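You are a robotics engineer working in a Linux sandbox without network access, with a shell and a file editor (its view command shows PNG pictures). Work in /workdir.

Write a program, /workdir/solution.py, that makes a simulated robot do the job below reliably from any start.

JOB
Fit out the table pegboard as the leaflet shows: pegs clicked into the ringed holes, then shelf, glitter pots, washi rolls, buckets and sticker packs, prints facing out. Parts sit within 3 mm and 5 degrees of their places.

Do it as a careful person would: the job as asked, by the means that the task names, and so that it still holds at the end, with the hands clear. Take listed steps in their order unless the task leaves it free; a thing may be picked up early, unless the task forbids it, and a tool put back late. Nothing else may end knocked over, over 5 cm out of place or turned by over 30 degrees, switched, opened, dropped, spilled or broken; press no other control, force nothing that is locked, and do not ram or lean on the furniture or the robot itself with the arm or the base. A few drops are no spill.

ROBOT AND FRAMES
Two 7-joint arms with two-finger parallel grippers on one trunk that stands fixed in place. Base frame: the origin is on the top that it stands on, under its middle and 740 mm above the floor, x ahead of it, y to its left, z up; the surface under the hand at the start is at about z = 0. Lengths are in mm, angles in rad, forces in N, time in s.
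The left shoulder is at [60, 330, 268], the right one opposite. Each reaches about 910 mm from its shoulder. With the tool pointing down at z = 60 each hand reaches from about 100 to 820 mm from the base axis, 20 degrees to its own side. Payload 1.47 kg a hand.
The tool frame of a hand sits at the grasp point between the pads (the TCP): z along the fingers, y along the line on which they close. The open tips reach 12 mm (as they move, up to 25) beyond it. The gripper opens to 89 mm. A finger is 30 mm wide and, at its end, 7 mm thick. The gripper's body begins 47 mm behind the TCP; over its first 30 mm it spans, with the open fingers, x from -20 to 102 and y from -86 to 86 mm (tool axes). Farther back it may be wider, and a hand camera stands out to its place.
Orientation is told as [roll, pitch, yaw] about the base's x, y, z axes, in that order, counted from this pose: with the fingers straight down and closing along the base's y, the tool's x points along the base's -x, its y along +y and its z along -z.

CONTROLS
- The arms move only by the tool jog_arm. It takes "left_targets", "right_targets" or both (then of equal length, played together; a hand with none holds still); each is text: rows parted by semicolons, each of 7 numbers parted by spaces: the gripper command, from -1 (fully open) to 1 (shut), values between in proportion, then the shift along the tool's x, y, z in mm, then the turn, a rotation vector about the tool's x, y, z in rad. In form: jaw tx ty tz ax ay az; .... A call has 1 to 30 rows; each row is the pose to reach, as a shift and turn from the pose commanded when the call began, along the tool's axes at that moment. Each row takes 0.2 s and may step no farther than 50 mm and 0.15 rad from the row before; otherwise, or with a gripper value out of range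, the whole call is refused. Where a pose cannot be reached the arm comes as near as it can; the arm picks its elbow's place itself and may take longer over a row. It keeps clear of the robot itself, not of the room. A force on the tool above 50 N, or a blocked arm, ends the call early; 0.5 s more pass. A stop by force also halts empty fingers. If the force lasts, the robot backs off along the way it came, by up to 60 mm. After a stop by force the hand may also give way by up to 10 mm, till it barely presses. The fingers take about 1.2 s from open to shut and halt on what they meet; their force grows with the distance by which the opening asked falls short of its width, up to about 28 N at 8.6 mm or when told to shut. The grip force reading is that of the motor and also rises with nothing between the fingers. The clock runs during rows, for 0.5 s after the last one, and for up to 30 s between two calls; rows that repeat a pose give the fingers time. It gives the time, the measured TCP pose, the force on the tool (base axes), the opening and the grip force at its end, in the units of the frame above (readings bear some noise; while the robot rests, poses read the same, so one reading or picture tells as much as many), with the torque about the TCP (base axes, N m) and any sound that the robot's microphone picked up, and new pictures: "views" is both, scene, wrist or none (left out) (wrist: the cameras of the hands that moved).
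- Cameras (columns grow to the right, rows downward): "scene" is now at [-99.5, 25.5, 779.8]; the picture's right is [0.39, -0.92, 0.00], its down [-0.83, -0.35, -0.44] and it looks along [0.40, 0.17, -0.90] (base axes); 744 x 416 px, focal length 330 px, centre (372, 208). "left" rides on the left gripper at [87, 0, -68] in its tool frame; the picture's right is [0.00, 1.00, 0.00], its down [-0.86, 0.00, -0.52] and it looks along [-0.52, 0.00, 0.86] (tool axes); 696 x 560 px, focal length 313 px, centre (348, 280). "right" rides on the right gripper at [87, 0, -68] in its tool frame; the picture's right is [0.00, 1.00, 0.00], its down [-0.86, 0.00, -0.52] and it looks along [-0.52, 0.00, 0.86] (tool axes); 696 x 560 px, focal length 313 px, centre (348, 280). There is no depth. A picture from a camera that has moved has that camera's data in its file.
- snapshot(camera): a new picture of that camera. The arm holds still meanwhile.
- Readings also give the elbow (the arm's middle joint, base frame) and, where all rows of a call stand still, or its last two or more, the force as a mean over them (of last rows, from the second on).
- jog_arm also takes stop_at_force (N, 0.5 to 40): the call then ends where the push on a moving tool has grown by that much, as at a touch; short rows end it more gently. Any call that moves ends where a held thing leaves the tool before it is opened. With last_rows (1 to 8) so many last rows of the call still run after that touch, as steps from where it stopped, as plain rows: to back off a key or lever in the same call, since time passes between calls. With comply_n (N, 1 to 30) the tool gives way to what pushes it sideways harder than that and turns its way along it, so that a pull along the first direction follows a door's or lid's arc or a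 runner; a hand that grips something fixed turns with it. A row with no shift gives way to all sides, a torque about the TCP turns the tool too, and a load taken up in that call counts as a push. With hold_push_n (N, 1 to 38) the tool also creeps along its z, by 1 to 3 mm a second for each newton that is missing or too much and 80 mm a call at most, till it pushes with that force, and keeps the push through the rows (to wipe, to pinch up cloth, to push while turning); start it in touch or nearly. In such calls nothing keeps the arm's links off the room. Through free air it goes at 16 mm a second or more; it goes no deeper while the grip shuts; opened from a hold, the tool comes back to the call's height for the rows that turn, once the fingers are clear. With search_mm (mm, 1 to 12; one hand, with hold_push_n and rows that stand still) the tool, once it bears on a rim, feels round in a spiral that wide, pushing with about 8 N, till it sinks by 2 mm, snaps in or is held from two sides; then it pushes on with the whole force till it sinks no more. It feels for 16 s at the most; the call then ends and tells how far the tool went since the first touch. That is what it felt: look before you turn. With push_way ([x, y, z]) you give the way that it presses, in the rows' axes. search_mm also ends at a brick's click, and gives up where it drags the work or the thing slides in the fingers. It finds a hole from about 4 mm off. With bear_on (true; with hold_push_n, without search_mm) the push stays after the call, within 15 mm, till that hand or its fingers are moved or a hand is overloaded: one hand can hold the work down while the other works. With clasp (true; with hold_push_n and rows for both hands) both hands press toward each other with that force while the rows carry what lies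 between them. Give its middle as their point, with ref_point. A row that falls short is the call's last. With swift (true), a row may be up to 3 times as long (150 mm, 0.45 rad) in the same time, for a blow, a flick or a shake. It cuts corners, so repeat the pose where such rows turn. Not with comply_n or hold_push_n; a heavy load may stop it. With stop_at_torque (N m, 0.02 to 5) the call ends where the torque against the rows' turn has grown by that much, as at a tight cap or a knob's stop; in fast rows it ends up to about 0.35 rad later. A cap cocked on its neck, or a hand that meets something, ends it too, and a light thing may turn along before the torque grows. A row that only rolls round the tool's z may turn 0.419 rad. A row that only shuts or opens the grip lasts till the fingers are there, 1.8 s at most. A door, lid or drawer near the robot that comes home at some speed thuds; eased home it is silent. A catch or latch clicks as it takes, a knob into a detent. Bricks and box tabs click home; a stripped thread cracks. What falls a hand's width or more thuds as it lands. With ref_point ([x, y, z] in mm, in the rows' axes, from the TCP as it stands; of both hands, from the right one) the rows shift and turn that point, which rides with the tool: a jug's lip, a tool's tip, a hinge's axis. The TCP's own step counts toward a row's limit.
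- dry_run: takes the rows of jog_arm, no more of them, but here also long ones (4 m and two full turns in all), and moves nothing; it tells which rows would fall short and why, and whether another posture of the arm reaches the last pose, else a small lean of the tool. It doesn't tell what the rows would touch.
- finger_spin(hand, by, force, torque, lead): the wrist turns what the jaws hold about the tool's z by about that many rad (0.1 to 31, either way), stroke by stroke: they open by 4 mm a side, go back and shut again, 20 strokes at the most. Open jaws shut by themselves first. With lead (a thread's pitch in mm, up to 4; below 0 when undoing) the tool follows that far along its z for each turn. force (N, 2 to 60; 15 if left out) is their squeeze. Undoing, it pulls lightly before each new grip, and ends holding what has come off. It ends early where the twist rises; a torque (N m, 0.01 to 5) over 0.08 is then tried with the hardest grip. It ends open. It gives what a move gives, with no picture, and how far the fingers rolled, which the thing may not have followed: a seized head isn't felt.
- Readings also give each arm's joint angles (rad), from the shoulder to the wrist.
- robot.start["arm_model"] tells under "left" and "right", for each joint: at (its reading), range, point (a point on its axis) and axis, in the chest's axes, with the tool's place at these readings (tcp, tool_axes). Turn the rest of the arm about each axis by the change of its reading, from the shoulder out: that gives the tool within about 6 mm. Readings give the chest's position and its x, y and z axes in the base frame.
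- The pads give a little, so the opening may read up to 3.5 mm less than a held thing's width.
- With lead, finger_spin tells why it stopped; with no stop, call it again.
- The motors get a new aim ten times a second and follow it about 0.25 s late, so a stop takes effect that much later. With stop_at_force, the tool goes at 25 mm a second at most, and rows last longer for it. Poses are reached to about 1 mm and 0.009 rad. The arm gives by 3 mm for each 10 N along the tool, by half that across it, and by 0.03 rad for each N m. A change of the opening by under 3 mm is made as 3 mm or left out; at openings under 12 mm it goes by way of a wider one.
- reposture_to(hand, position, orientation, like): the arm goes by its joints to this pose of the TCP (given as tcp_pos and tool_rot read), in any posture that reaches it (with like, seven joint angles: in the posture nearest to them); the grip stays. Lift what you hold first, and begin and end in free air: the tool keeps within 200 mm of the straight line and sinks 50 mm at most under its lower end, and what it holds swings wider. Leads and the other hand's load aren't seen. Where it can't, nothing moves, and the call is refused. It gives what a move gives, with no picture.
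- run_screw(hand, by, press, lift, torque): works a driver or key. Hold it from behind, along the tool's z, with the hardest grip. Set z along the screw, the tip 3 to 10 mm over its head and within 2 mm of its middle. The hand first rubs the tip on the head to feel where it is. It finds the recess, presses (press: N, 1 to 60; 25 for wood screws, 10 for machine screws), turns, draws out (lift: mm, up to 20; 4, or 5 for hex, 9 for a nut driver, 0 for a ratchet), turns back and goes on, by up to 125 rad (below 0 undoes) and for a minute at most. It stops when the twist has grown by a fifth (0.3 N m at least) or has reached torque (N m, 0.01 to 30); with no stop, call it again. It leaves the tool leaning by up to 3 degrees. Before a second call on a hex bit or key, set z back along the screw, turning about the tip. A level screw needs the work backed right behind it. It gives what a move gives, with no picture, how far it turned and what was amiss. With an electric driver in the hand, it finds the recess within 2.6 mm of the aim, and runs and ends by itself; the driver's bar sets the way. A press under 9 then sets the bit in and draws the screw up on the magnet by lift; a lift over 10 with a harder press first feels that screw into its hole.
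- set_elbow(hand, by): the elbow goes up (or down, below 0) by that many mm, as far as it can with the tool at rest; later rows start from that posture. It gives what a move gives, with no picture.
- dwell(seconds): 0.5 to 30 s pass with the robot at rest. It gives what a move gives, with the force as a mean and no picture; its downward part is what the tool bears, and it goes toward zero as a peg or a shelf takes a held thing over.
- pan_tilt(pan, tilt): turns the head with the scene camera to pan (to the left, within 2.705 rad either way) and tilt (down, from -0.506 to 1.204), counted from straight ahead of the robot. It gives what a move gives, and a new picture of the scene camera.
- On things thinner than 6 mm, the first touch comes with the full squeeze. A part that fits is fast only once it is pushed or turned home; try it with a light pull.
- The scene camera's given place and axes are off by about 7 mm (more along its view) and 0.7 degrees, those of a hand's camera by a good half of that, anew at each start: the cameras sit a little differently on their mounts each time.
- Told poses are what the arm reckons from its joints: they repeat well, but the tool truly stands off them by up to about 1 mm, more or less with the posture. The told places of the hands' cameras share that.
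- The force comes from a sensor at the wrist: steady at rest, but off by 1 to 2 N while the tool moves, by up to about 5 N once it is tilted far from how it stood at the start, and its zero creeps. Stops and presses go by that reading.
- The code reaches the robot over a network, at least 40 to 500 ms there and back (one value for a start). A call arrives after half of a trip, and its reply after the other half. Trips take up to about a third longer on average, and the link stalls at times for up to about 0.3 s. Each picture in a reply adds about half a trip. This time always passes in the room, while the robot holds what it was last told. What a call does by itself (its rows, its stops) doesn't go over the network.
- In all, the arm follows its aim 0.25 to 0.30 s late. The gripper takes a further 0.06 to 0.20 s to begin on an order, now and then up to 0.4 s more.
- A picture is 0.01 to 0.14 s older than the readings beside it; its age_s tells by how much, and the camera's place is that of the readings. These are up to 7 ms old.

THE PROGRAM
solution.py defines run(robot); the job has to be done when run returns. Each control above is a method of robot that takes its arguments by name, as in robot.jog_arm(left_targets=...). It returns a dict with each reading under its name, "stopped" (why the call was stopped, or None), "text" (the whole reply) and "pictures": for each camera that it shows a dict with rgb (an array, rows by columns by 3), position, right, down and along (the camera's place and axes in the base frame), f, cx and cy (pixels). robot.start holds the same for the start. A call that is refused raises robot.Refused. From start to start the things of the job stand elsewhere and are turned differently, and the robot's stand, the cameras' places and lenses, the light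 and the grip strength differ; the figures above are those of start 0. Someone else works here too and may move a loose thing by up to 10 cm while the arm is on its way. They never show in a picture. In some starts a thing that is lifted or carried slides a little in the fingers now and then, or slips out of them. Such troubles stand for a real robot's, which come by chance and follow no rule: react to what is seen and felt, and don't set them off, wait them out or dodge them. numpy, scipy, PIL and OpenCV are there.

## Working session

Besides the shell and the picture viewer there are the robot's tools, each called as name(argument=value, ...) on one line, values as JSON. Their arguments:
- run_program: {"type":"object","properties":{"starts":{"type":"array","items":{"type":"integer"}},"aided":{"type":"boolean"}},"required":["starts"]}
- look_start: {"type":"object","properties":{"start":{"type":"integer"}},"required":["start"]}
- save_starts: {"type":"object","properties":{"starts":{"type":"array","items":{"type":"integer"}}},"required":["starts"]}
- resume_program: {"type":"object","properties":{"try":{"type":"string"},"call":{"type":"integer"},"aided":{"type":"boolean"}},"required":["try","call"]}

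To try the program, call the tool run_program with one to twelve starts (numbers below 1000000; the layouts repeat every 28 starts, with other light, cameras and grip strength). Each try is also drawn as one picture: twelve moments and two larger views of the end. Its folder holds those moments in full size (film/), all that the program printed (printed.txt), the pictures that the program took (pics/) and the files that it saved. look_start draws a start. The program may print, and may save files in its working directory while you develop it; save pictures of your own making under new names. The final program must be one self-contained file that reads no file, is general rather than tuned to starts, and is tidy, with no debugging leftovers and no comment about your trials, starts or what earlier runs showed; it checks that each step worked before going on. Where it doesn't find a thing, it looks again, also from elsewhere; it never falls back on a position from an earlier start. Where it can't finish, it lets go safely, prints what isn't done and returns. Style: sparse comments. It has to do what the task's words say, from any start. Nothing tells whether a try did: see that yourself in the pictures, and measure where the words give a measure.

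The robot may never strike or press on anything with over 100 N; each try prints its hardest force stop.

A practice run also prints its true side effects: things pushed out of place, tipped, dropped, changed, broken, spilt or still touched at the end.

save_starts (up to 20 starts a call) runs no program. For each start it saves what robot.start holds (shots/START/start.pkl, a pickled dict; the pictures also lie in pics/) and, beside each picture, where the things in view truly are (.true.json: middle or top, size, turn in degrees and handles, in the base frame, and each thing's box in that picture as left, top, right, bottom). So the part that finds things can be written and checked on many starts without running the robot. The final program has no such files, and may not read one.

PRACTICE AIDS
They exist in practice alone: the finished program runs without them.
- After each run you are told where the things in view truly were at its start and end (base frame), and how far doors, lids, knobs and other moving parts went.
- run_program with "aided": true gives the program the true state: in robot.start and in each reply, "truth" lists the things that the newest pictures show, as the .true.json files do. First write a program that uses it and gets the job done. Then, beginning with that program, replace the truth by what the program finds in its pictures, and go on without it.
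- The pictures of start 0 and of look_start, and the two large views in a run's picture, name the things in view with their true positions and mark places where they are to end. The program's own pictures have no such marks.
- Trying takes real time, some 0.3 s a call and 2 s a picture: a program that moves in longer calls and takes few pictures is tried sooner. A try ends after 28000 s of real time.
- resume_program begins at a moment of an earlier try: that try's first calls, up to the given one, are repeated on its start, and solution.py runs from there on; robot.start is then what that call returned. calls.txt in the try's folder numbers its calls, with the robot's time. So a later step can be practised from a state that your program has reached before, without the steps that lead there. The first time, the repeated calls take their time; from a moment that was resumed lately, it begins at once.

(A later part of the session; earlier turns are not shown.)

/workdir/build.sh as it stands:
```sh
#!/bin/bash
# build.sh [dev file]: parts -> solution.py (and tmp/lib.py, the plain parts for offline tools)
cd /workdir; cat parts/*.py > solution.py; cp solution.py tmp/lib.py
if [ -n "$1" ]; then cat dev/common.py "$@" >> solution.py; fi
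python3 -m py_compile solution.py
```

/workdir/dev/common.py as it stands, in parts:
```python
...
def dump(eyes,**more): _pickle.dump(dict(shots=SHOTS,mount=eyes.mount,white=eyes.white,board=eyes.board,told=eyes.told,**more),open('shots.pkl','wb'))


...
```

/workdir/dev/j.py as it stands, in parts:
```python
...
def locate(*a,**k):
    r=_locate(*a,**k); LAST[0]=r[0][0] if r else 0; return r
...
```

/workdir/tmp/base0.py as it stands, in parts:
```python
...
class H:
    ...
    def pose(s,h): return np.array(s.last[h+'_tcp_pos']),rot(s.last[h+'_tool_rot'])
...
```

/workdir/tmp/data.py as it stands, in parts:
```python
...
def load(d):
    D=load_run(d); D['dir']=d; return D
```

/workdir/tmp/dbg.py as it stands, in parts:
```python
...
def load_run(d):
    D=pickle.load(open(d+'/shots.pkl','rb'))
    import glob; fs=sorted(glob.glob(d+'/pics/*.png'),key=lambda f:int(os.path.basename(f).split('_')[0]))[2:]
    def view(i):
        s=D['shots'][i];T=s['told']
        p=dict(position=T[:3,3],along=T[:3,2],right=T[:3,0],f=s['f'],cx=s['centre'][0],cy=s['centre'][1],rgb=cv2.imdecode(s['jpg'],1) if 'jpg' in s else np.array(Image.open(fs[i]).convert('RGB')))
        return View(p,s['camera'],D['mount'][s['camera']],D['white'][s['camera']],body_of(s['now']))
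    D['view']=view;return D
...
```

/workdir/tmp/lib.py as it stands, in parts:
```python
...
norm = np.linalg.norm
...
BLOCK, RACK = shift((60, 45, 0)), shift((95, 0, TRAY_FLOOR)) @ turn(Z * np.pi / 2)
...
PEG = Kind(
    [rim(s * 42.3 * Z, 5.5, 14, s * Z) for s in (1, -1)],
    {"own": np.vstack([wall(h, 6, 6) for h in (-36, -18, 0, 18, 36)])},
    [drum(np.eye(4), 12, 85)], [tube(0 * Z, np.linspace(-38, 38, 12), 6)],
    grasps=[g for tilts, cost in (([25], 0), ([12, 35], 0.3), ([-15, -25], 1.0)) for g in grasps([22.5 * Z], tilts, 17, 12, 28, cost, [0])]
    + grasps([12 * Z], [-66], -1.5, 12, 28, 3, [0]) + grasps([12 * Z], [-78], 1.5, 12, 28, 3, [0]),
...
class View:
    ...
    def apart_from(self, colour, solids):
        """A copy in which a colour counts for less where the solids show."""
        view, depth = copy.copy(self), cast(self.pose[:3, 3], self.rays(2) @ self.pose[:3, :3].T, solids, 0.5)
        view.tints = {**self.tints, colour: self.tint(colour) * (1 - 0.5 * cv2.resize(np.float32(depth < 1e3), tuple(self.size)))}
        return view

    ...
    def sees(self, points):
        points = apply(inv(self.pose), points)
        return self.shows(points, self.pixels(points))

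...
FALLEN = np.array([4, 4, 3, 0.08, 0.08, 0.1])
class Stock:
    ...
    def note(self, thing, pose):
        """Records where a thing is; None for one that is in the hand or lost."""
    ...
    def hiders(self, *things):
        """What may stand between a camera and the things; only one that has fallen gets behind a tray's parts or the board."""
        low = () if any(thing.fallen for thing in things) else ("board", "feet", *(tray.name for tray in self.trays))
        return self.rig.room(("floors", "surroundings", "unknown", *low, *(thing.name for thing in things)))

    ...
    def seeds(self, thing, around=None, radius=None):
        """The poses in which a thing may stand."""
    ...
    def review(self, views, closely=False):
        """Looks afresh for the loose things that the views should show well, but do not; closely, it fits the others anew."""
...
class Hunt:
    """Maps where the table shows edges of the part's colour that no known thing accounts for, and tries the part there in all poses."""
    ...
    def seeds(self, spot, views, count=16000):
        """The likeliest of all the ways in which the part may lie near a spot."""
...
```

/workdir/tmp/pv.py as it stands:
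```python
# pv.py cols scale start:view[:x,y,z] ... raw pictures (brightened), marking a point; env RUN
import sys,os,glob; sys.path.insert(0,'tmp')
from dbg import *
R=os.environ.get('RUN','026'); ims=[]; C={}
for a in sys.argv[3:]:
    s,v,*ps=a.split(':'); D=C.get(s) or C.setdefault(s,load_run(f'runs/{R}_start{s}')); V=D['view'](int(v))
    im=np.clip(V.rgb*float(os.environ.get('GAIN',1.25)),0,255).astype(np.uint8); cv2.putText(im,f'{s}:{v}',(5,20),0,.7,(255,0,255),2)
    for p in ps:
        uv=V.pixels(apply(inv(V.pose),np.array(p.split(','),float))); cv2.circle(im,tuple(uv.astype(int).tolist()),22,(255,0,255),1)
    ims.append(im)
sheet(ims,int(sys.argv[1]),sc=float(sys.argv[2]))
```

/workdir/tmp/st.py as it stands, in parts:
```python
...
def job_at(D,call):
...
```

```bash
cd /workdir && python3 tmp/dr.py 026 | cut -c1-190; cat tmp/dbg.py | head -60
```

```text
113 dev peg 7 447 319 209  @380,374,25 g5 P OK
113 dev shelf 232 476 95  @227,482,18 g5 H P OK
113 dev pink pot 385 269 136  @505,159,15 g7 P OK
113 dev pink roll 143 -74 59  @145,-74,8 g3 P OK
113 dev teal bucket 349 -215 148  @338,-143,32 g23 P mend OK
113 dev dot pack 446 -81 121  @478,-147,52 p165 @440,-76,53 !pick g7 P OK
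115 dev peg 4 398 383 134  x @664,408,1 g6 !fail @521,405,12 p0 !fail x x @641,409,21 p40 @640,407,21 !pick p34 x @677,413,4 !pick
115 dev peg 9 454 472 172  x x x @577,-86,32 g0 !expect !fail g0 !expect !fail g0 !expect !fail
115 dev shelf 398 -47 245  @348,-85,18 g3 H P OK
115 dev pink pot 492 273 308  @498,18,15 g7 P !expect P mend OK
115 dev teal roll 258 -82 64  @259,-80,14 g4 P mend OK
118 dev peg 2 509 146 130  @496,142,12 p2 S g5 P OK
118 NAT peg 6 456 331 186  @524,293,13 g5 P !back_out P P OK
118 dev peg 7 500 -24 211  @493,70,6 p26 H P OK
118 NAT peg 9 498 -281 311  @321,-286,14 g6 P OK
118 NAT shelf 158 159 75  @159,156,14 g3 H !_dropjog !fail
118 dev shelf 242 178 132  @244,181,19 g1 H P OK
118 dev pink pot 517 69 313  @220,137,28 g0 P OK
118 dev pink roll 476 59 91  @502,67,8 g3 P OK
118 dev red bucket 436 -105 234  @343,-148,30 g41 P !look mend !route OK
118 dev dot pack 496 -281 278  @481,-332,22 @482,-331,22 !advance @482,-332,22 !advance @480,-333,22 !advance @482,-332,22 !advance @480,-333,22 !advance @482,-3
119 dev peg 2 322 260 133  @310,352,6 g5 P OK
119 dev peg 5 238 174 143  @237,173,49 g2 P OK
119 dev pink roll 165 -101 66  @167,-100,11 g3 P OK
119 dev star pack 399 -446 119  @381,-450,35 g15 P OK
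121 dev peg 4 387 616 140  @395,560,12 p8 H P OK
121 dev peg 8 410 638 164  @410,571,12 p0 S !look p18 H P OK
121 dev teal roll 472 339 126  @475,246,9 g2 P OK
121 dev teal bucket 388 63 131  @372,41,54 g21 P !look OK
121 dev star pack 497 260 277  @422,309,2 p83 H P OK
123 dev peg 5 476 355 197  @572,370,6 p47 !fail @574,373,6 p47 !fail @574,372,6 p47 !fail p47 !fail
123 dev peg 9 420 594 159  @524,503,6 g6 !fail x x x x x !look !look x @141,526,6 g2 !expect !fail g5 !fail x x x x x x x !seek
123 dev black roll 492 65 151  @584,109,8 p12 !fail @583,107,8 p11 !fail x @586,109,6 @584,109,8 !advance @584,109,8 !advance @584,109,8 !advance
124 dev peg 8 400 398 181  x @529,405,9 p17 !fail x x x @314,546,10 g6 !fail x x x x x !look !look @439,525,18 g6 !fail @637,409,6 g6 !fail x x x !look !look
124 dev black roll 227 -3 70  @232,2,16 g3 P OK
124 dev teal bucket 367 -213 161  @375,-222,54 g31 P !look mend !look OK
126 dev peg 5 380 409 151  @380,408,68 g0 P OK
126 dev peg 7 422 379 147  @478,398,12 g5 P
126 NAT shelf 204 291 35  @207,289,18 g5 H !_dropjog !fail
126 dev shelf 291 202 145  @281,198,34 g61 P OK
126 dev gold pot 457 222 251  @257,-38,15 p1 !fail p1 S g7 P !expect !fail
126 NAT gold pot 485 247 329  @246,483,21 g7 P OK
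126 dev black roll 315 71 133  @324,102,8 g3 P OK
126 dev red bucket 347 -90 118  @340,-86,54 g36 P P OK
126 dev star pack 483 -14 292  @522,30,2 p9 !fail p41 H P !expect !fail
126 NAT star pack 335 97 163  @339,74,2 p1 S p1 H P OK
128 dev peg 3 510 263 216  @484,294,8 p24 H P OK
128 dev peg 8 435 405 165  x x x x x !look !look x x !seek x x x x x !look !look x x !seek !seek !seek !seek !seek !seek !seek !seek
128 dev teal roll 241 -76 134  @241,-74,14 g4 P OK
128 dev red bucket 462 -76 159  @530,-51,27 @530,-50,23 !advance @528,-51,25 !advance @528,-51,26 !advance @529,-51,25 !advance @529,-50,26 !advance @527,-51,26 !
133 NAT peg 4 495 -40 217  @499,-44,2 p1 S !expect !fail
133 NAT peg 4 314 -51 133  @360,-40,7 g5 P !expect !fail
133 NAT peg 4 374 -30 99  @382,-30,6 g5 !fail @414,-82,3 p25 !fail
133 dev peg 6 336 374 156  @341,346,43 p2 S !call !call g5 P OK
133 dev shelf 279 257 102  @288,264,39 g6 H !expect !fail
133 NAT shelf 225 124 111  @243,159,13 g17 H P mend mend OK
133 dev blue pot 372 274 176  @408,221,28 g1 P OK
133 dev pink roll 238 -6 52  @244,-2,4 g4 P OK
133 dev teal bucket 357 -313 112  @408,-351,32 g23 P !call OK
133 dev star pack 472 -157 204  @455,-188,49 g10 @455,-187,47 !pick g10 @455,-189,48 !pick p141 S !look p101 H P OK
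import os,sys,json,pickle,time; sys.path.insert(0,'.'); sys.path.insert(0,'tmp')
from lib import *
from PIL import Image
np.set_printoptions(suppress=True,precision=2,linewidth=170)
def body_of(now):
    class R: start=now
    r=Rig(R); return np.vstack([r.body(h) for h in HANDS])
def draw(view,items,mask=True,sc=1):
    im=cv2.resize(view.rgb.copy(),None,fx=sc,fy=sc,interpolation=cv2.INTER_CUBIC)
    if mask:
        m=cv2.resize((view.body_depth<9000).astype(np.uint8),None,fx=CELL*sc,fy=CELL*sc,interpolation=cv2.INTER_NEAREST)
        cv2.drawContours(im,cv2.findContours(m,cv2.RETR_LIST,cv2.CHAIN_APPROX_NONE)[0],-1,(0,160,255),1)
    for shape,T,*c in items:
        _,_,uv,n,seen=(v[0] for v in view.trace(shape,(inv(view.pose)@T)[None]))
        for p in uv[seen]: cv2.circle(im,tuple(((p*sc-.5)*16).astype(int).tolist()),14,c[0] if c else (255,0,255),-1,cv2.LINE_AA,4)
    return im
def sheet(ims,cols,out='tmp/m0.png',sc=1):
    h=max(i.shape[0] for i in ims);w=max(i.shape[1] for i in ims);M=np.zeros((h*-(-len(ims)//cols),w*cols,3),np.uint8)
    for k,i in enumerate(ims): M[h*(k//cols):h*(k//cols)+i.shape[0],w*(k%cols):w*(k%cols)+i.shape[1]]=i
    Image.fromarray(cv2.resize(M,None,fx=sc,fy=sc,interpolation=cv2.INTER_AREA)).save(out)
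def load_run(d):
    D=pickle.load(open(d+'/shots.pkl','rb'))
    import glob; fs=sorted(glob.glob(d+'/pics/*.png'),key=lambda f:int(os.path.basename(f).split('_')[0]))[2:]
    def view(i):
        s=D['shots'][i];T=s['told']
        p=dict(position=T[:3,3],along=T[:3,2],right=T[:3,0],f=s['f'],cx=s['centre'][0],cy=s['centre'][1],rgb=cv2.imdecode(s['jpg'],1) if 'jpg' in s else np.array(Image.open(fs[i]).convert('RGB')))
        return View(p,s['camera'],D['mount'][s['camera']],D['white'][s['camera']],body_of(s['now']))
    D['view']=view;return D
def kind_of(t):
    n=t['name']
    k=PEG if 'peg' in n else POT if 'glitter' in n else ROLL if 'roll' in n else BUCKET if 'bucket' in n else PACK if 'pack' in n else SHELF
    c={'beech':'wood','pot':'wood','star':'black','dot':'white'}.get(n.split()[0],n.split()[0])
    T=shift(np.array(t['centre'],float)-(0,0,.5 if k in(PEG,ROLL) else 0))@turn(Z*t['yaw']*DEG)
    if k is PACK: T=T@turn(-X*t['tilt']*DEG)
    return k,c,T
```

```bash
cd /workdir && cat > tmp/pg0.py <<'E'
# lists the peg verify episodes of run 026
import re,glob,pickle
out=[]
for d in sorted(glob.glob('runs/026_start*')):
    call=0; name=None; last=None
    for l in open(d+'/log.txt'):
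        if l.startswith('#'): call=int(l[1:l.index(' ')]); continue
        if not l.startswith('>>>'): continue
        l=re.sub(r'\s+',' ',l[4:]).replace('[ ','[').strip()
        m=re.match(r'SEEK (.*) #(\d+)',l)
        if m: name,at=m[1],int(m[2])
        m=re.match(r'search \[(.*?)\] v(\S*) (\S+)',l)
        if m: last=([float(x) for x in m[1].split()],[int(x[:-1]) for x in m[2].split(',') if x],float(m[3]),l)
        if l.startswith('verify') and name.startswith('peg'):
            out.append(dict(run=d,name=name,call=at,spot=last[0],views=last[1],merit=last[2],ok='True' in l,line=last[3]))
pickle.dump(out,open('tmp/pegv.pkl','wb'))
for i,e in enumerate(out): print(i,e['run'][-3:],e['name'],e['ok'],e['line'][7:95])
E
python3 tmp/pg0.py
```

```text
0 113 peg 7 True [380. 374.] v25l,26l 0.72 [380. 374. 25.] -
1 115 peg 4 False [664. 420.] v17l,18l 0.00
2 115 peg 4 True [666. 410.] v20l,21l 0.59 [664. 408. 1.] -
3 115 peg 4 True [480. 450.] v28l,29l 0.59 [521. 405. 12.] -
4 115 peg 4 False [481. 439.] v35l,36l 0.53 [525. 408. 9.] -
5 115 peg 4 False [635. 413.] v38l,39l 0.53 [655. 408. 5.] -
6 115 peg 4 True [693. 418.] v40l,41l 0.59 [641. 409. 21.] -
7 115 peg 4 True [684. 420.] v48l,49l 0.64 [640. 407. 21.] -
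8 115 peg 4 False [526. 403.] v54l,55l 0.54 [530. 405. 13.] -
9 115 peg 4 True [653. 416.] v56l,57l 0.58 [677. 413. 4.] -
10 115 peg 9 False [478. 456.] v74l,75l 0.56 [523. 410. 19.] -
11 115 peg 9 False [588. 317.] v78l,79l 0.00
12 115 peg 9 False [560. 697.] v81l,82l 0.53 [623. 697. 39.] -
13 115 peg 9 True [537. -65.] v83l,84l 0.59 [577. -87. 32.] -
14 115 peg 4 True [527. 403.] v89l,90l 0.58 [530. 405. 13.] -
15 115 peg 4 False [660. 398.] v96l,97l 0.52 [684. 415. 4.] -
16 115 peg 4 False [618. 409.] v99l,100l 0.51 [665. 411. 4.] -
17 115 peg 4 True [441. 447.] v102l,103l 0.58 [481. 456. 17.] -
18 115 peg 4 False [527. 402.] v108l,109l 0.52 [526. 401. 5.] -
19 115 peg 4 True [673. 416.] v112l,113l 0.56 [663. 409. 3.] -
20 115 peg 4 False [526. 404.] v171l,172l 0.48 [529. 405. 12.] -
21 115 peg 4 False [685. 417.] v175l,176l 0.50 [664. 412. 10.] -
22 115 peg 4 False [651. 410.] v178l,179l 0.51 [657. 408. 3.] -
23 115 peg 4 False [486. 476.] v181l,182l 0.45 [479. 463. 6.] -
24 115 peg 4 False [590. 256.] v183l,184l 0.27 [620. 259. 21.] -
25 115 peg 4 False [628. 358.] v186l,187l 0.31 [657. 364. 17.] -
26 115 peg 4 False [312. 541.] v190l,191l 0.52 [268. 505. 8.] -
27 115 peg 9 False [485. -65.] v197r,198r 0.50 [528. -103. 15.] -
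28 115 peg 9 False [399. 237.] v200l,201l 0.42 [383. 253. 8.] -
29 115 peg 9 False [428. 253.] v202l,203l 0.50 [416. 255. 11.] -
30 115 peg 9 True [599. 32.] v205r,206r 0.64 [590. 47. 10.] -
31 118 peg 2 True [497. 143.] v14l,15l 0.74 [496. 142. 12.] est-true [0.5 -1.6 -2. ] yaw -121 tilt 101
32 118 peg 6 True [523. 292.] v35l,36l 0.74 [524. 293. 13.] est-true [1.6 -1.2 0.7] yaw -54 tilt 82
33 118 peg 7 True [493. 68.] v49r,50r 0.74 [493. 70. 5.] -
34 118 peg 9 True [321. -285.] v80r,81r 0.79 [321. -286. 14.] -
35 119 peg 2 True [315. 352.] v14l,15l 0.68 [311. 352. 5.] est-true [-0.5 0.8 -0.5] yaw 166 tilt 90
36 119 peg 5 True [237. 174.] v22l,23l 0.68 [237. 173. 49.] est-true [0. -0.8 -0.2] yaw 93 tilt 0
37 121 peg 4 True [394. 561.] v16l,17l 0.83 [395. 560. 11.] est-true [0.3 -0.3 -0.8] yaw -169 tilt 90
38 121 peg 8 True [410. 572.] v28l,29l 0.83 [410. 572. 13.] -
39 123 peg 5 True [574. 373.] v16l,17l 0.68 [572. 370. 7.] est-true [-1.1 -0.9 0.5] yaw 153 tilt 90
40 123 peg 5 True [569. 368.] v22l,23l 0.69 [574. 373. 6.] est-true [1. 2. -0.] yaw 153 tilt 90
41 123 peg 5 True [556. 369.] v28l,29l 0.66 [574. 372. 6.] est-true [0.9 1.1 -0.3] yaw 153 tilt 90
42 123 peg 9 True [515. 504.] v37l,38l 0.56 [524. 503. 6.] -
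43 123 peg 9 False [460. 572.] v44l,45l 0.52 [529. 504. 9.] -
44 123 peg 9 False [530. 457.] v47l,48l 0.45 [536. 460. 9.] -
45 123 peg 9 False [433. 777.] v50l,51l 0.44 [489. 798. 47.] -
46 123 peg 9 False [530. 504.] v52l,53l 0.53 [528. 506. 12.] -
47 123 peg 9 False [667. 510.] v55l,56l 0.00
48 123 peg 9 False [751. 536.] v58l,59l 0.52 [753. 518. 6.] -
49 123 peg 9 True [119. 556.] v62l,63l 0.56 [141. 526. 6.] -
50 123 peg 9 False [140. 525.] v69l,70l 0.39 [146. 530. 11.] -
51 123 peg 9 False [529. 460.] v74l,75l 0.51 [569. 385. 13.] est-true [-3.6 14.1 6.5] yaw 153 tilt 90
52 123 peg 9 False [455. 595.] v76l,77l 0.50 [456. 597. 8.] -
53 123 peg 9 False [568. 419.] v79l,80l 0.51 [569. 445. 38.] -
54 123 peg 9 False [778. 530.] v81l,82l 0.52 [740. 542. 19.] -
55 123 peg 9 False [201. 441.] v84l,85l 0.50 [206. 442. 21.] -
56 123 peg 9 False [-91. 326.] v88l,89l 0.47 [-118. 360. 41.] -
57 123 peg 5 False [189. 440.] v95l,96l 0.48 [199. 463. 51.] -
58 123 peg 5 True [570. 375.] v98l,99l 0.59 [574. 372. 5.] est-true [0.1 0.4 -1.2] yaw 153 tilt 90
59 123 peg 5 False [189. 442.] v104l,105l 0.46 [204. 443. 19.] -
60 123 peg 5 False [491. 438.] v106l,107l 0.50 [487. 457. 18.] -
61 123 peg 5 False [518. 798.] v109l,110l 0.37 [614. 806. 43.] -
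62 123 peg 5 False [558. 799.] v112l,113l 0.40 [627. 834. 44.] -
63 123 peg 5 True [558. 397.] v115l,116l 0.58 [572. 373. 9.] est-true [-2.4 1.5 3. ] yaw 153 tilt 90
64 123 peg 5 False [556. 366.] v121l,122l 0.52 [575. 374. 4.] est-true [1.1 1.6 -1.7] yaw 153 tilt 90
65 123 peg 5 False [453. 803.] v124l,125l 0.44 [504. 814. 42.] -
66 123 peg 5 False [535. 510.] v127l,128l 0.53 [530. 505. 10.] -
67 123 peg 5 True [521. 445.] v129l,130l 0.64 [562. 374. 21.] est-true [-12.2 1.7 15.2] yaw 153 tilt 90
68 123 peg 5 False [564. 811.] v136l,137l 0.34 [505. 798. 41.] -
69 123 peg 5 False [567. 355.] v139l,140l 0.54 [570. 369. 10.] est-true [-5.1 -1.7 3.9] yaw -27 tilt 90
70 123 peg 5 True [518. 15.] v141l,142l 0.59 [528. 1. 10.] -
71 123 peg 9 False [284. 606.] v147l,148l 0.53 [327. 615. 8.] -
72 123 peg 9 True [551. 371.] v150l,151l 0.72 [572. 374. 10.] est-true [-2.7 2.7 3.6] yaw -27 tilt 90
73 123 peg 9 True [571. 373.] v156l,157l 0.67 [574. 374. 6.] est-true [-1.1 3.1 -0. ] yaw -27 tilt 90
74 123 peg 9 True [571. 375.] v165l,166l 0.59 [570. 369. 10.] est-true [-4.8 -1.5 3.6] yaw -27 tilt 90
75 123 peg 9 True [574. 361.] v172l,173l 0.62 [570. 368. 6.] est-true [-5.6 -2.9 0.5] yaw -27 tilt 90
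76 123 peg 5 True [486. -91.] v221r,222r 0.67 [526. -45. 11.] -
77 123 peg 5 False [528. -43.] v228l,229l 0.53 [528. -43. 8.] -
78 123 peg 5 False [486. -109.] v230l,231l 0.52 [487. -96. 27.] -
79 123 peg 5 False [324. 346.] v233l,234l 0.48 [297. 339. 10.] -
80 123 peg 5 False [394. 358.] v235l,236l 0.40 [439. 372. 11.] -
81 123 peg 5 False [517. 39.] v238r,239r 0.52 [485. 28. 19.] -
82 123 peg 5 False [201. 4.] v242r,243r 0.40 [206. -33. 17.] -
83 123 peg 5 False [-34. -283.] v246r,247r 0.45 [-74. -316. 41.] -
84 124 peg 8 False [583. 714.] v25l,26l 0.40 [622. 709. 38.] -
85 124 peg 8 True [464. 430.] v27l,28l 0.58 [529. 405. 9.] -
86 124 peg 8 False [469. 455.] v34l,35l 0.55 [473. 469. 6.] -
87 124 peg 8 False [731. 416.] v36l,37l 0.49 [750. 492. 8.] -
88 124 peg 8 False [651. 410.] v39l,40l 0.54 [645. 409. 9.] -
89 124 peg 8 True [315. 549.] v41l,42l 0.58 [314. 546. 10.] -
90 124 peg 8 False [378. 499.] v49l,50l 0.55 [377. 493. 33.] est-true [-17.8 2. -16.3] yaw 79 tilt 0
91 124 peg 8 False [296. 553.] v52l,53l 0.48 [313. 551. 10.] -
92 124 peg 8 False [541. 416.] v56l,57l 0.46 [534. 406. 12.] -
93 124 peg 8 False [426. 532.] v58l,59l 0.52 [437. 525. 8.] -
94 124 peg 8 False [650. 418.] v61l,62l 0.54 [636. 407. 9.] -
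95 124 peg 8 True [476. 476.] v63l,64l 0.57 [439. 525. 18.] -
96 124 peg 8 True [660. 434.] v69l,70l 0.56 [638. 409. 7.] -
97 124 peg 8 False [574. 710.] v75l,76l 0.43 [607. 729. 43.] -
98 124 peg 8 False [469. 447.] v77l,78l 0.50 [497. 413. 18.] -
99 124 peg 8 False [529. 403.] v80l,81l 0.53 [470. 439. 21.] -
100 124 peg 8 False [413. 552.] v84l,85l 0.54 [435. 527. 16.] -
101 124 peg 8 False [164. 396.] v86l,87l 0.49 [176. 422. 13.] -
102 124 peg 8 False [539. 346.] v90l,91l 0.52 [466. 408. 27.] -
103 124 peg 8 False [486. -198.] v93r,94r 0.55 [484. -228. 8.] -
104 124 peg 8 False [577. 729.] v98l,99l 0.43 [643. 737. 38.] -
105 124 peg 8 False [468. 441.] v101l,102l 0.52 [470. 460. 17.] -
106 124 peg 8 False [723. 413.] v105l,106l 0.51 [751. 467. 9.] -
107 124 peg 8 False [337. 554.] v108l,109l 0.55 [354. 542. 10.] -
108 124 peg 8 False [419. 535.] v110l,111l 0.55 [434. 528. 13.] -
109 124 peg 8 False [-65. 476.] v113l,114l 0.33 [-60. 450. 13.] -
110 124 peg 8 False [565. 225.] v117l,118l 0.49 [574. 276. 23.] -
111 126 peg 5 True [380. 408.] v19l,20l 0.57 [380. 408. 68.] est-true [-0.4 0.1 0.6] yaw 92 tilt 0
112 126 peg 7 True [478. 398.] v31l,32l 0.69 [478. 398. 12.] -
113 128 peg 3 True [484. 295.] v14l,15l 0.73 [484. 294. 8.] est-true [-1.3 -2.8 1.5] yaw -44 tilt 90
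114 128 peg 8 False [199. 723.] v30l,31l 0.37 [236. 775. 40.] -
115 128 peg 8 False [480. 422.] v33l,34l 0.55 [522. 404. 11.] -
116 128 peg 8 False [607. 315.] v36l,37l 0.50 [574. 327. 18.] -
117 128 peg 8 False [274. 723.] v39l,40l 0.41 [361. 722. 18.] -
118 128 peg 8 False [-135. 573.] v42l,43l 0.39 [-99. 526. 26.] -
119 128 peg 8 False [529. -147.] v45r,46r 0.51 [535. -144. 12.] -
120 128 peg 8 False [568. 194.] v49l,50l 0.50 [582. 165. 27.] -
121 128 peg 8 False [530. 706.] v55l,56l 0.34 [593. 758. 10.] -
122 128 peg 8 False [484. 457.] v57l,58l 0.55 [525. 408. 13.] -
123 128 peg 8 False [607. 298.] v60l,61l 0.51 [586. 269. 12.] -
124 128 peg 8 False [661. 421.] v62l,63l 0.53 [645. 410. 10.] -
125 128 peg 8 False [735. 429.] v66l,67l 0.53 [747. 487. 4.] -
126 128 peg 8 False [447. 22.] v69l,70l 0.40 [440. 4. 14.] -
127 128 peg 8 False [603. 184.] v73l,74l 0.53 [583. 157. 15.] -
128 133 peg 4 True [498. -45.] v18l,19l 0.74 [499. -44. 2.] -
129 133 peg 4 True [360. -39.] v24l,25l 0.71 [360. -40. 7.] -
130 133 peg 4 True [381. -31.] v30l,31l 0.76 [382. -30. 5.] -
131 133 peg 4 True [413. -83.] v36l,37l 0.74 [414. -82. 3.] -
132 133 peg 6 True [342. 348.] v43l,44l 0.59 [341. 346. 43.] est-true [0.2 1.6 -4.3] yaw 15 tilt 116
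133 133 peg 4 True [414. -92.] v61r,62r 0.71 [414. -92. 6.] -
```

```bash
cd /workdir && ./build.sh && OMP_NUM_THREADS=1 python3 tmp/pv.py 3 0.75 123:37:524,503,6 123:38:524,503,6 123:52:524,503,6 115:72 115:73 115:74
```

```text
(no output)
```

View /workdir/tmp/m0.png

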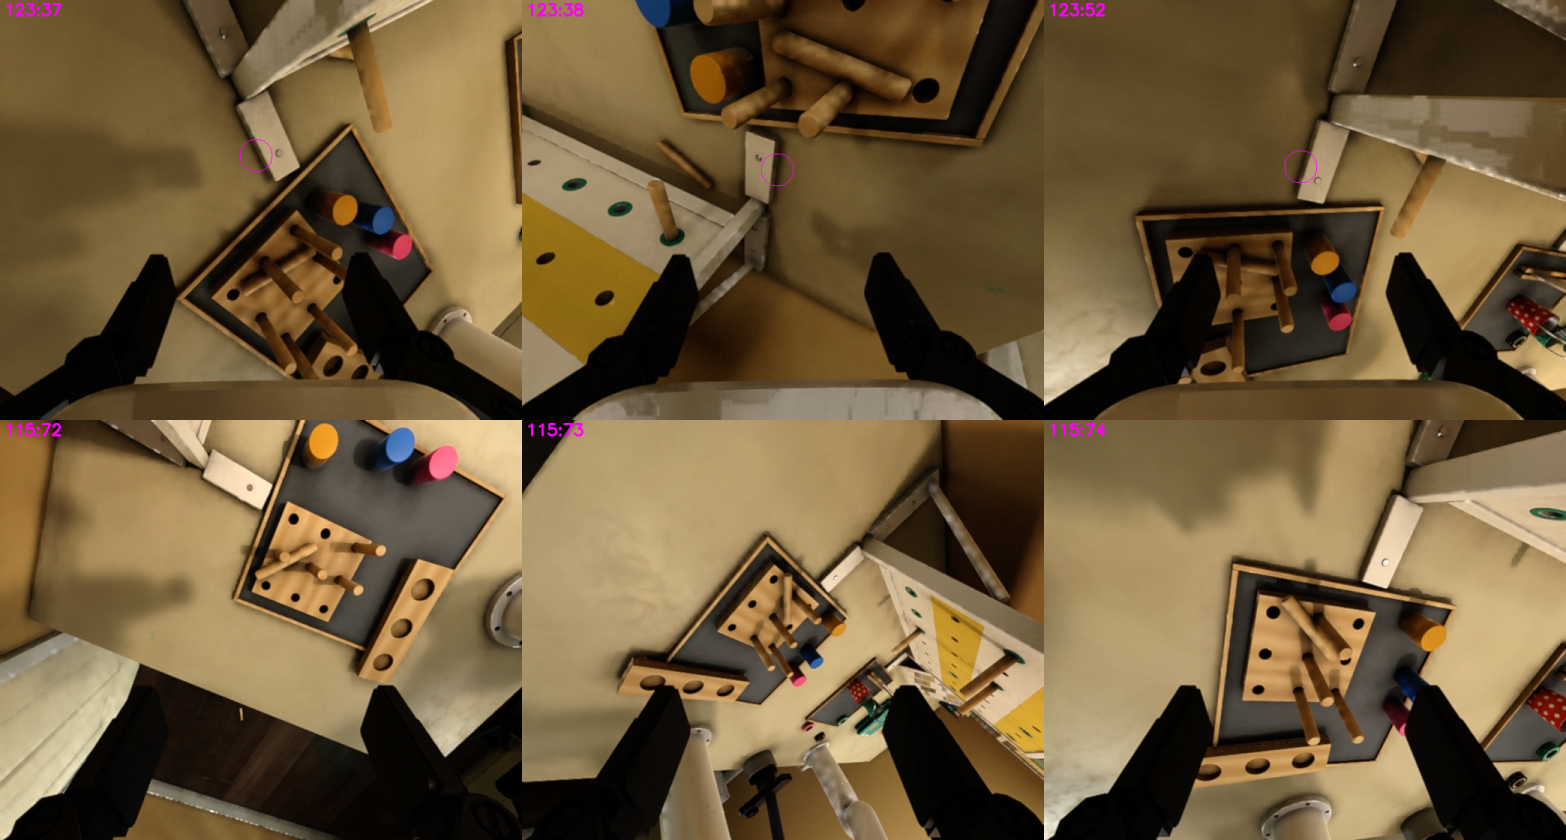

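```bash
cd /workdir && cat > tmp/pg1.py <<'E'
# candidates for peg verify episodes
from st import *
E=pickle.load(open('tmp/pegv.pkl','rb')); out={}
for n in map(int,sys.argv[2:]):
    e=E[n]; D=load_run(e['run']); job=job_at(D,e['call']); part=job.P[e['name']]; s=job.stock; part.fallen=True; part.socket=None; s.note(part,None)
    views=[D['view'](i) for i in e['views']]; s.review(views,True)
    H=Hunt(s,part); hiders=s.hiders(part)
    alike=[solid for t in (*s.trays,*s.parts) if t.colour==part.colour for solid in s.rig.solids.get(t.name,())]
    disc=[v.apart_from('wood',alike) for v in views]
    spots=[np.r_[e['spot'],10]]
    b=(s.peg_tray.pose@BLOCK)[:3,3]+30*Z
    if all(v.sees(b[None])[0] for v in views) and norm(b-spots[0])<130: spots.append(b)
    c=[]
    for k,spot in enumerate(spots):
        for vs in ((disc,views) if k else (disc,)):
            c+=[(k,vs is views,p) for l,p in locate(PEG,'wood',H.seeds(spot,vs),vs,FALLEN,hiders,2)]
    out[n]=dict(c=c,poses={t.name:t.pose for t in (*s.trays,*s.parts)})
    print(n,len(c),flush=True)
pickle.dump(out,open(f'tmp/pegc_{sys.argv[1]}.pkl','wb'))
E
export OMP_NUM_THREADS=1
(timeout 560 python3 tmp/pg1.py a 0 2 3 4 6 10 13 14 17 23 26 30 31 32 33 34 35 37 39 42 43 46 49 52 58 70 71 > tmp/o_a.txt 2>&1 &) ; timeout 560 python3 tmp/pg1.py b 76 85 86 89 90 91 93 95 99 100 103 105 107 111 112 113 115 119 122 128 129 130 131 132 133 > tmp/o_b.txt 2>&1; sleep 20; tail -n 2 tmp/o_a.txt tmp/o_b.txt
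```

```text
==> tmp/o_a.txt <==
70 2
71 6

==> tmp/o_b.txt <==
132 6
133 1
```

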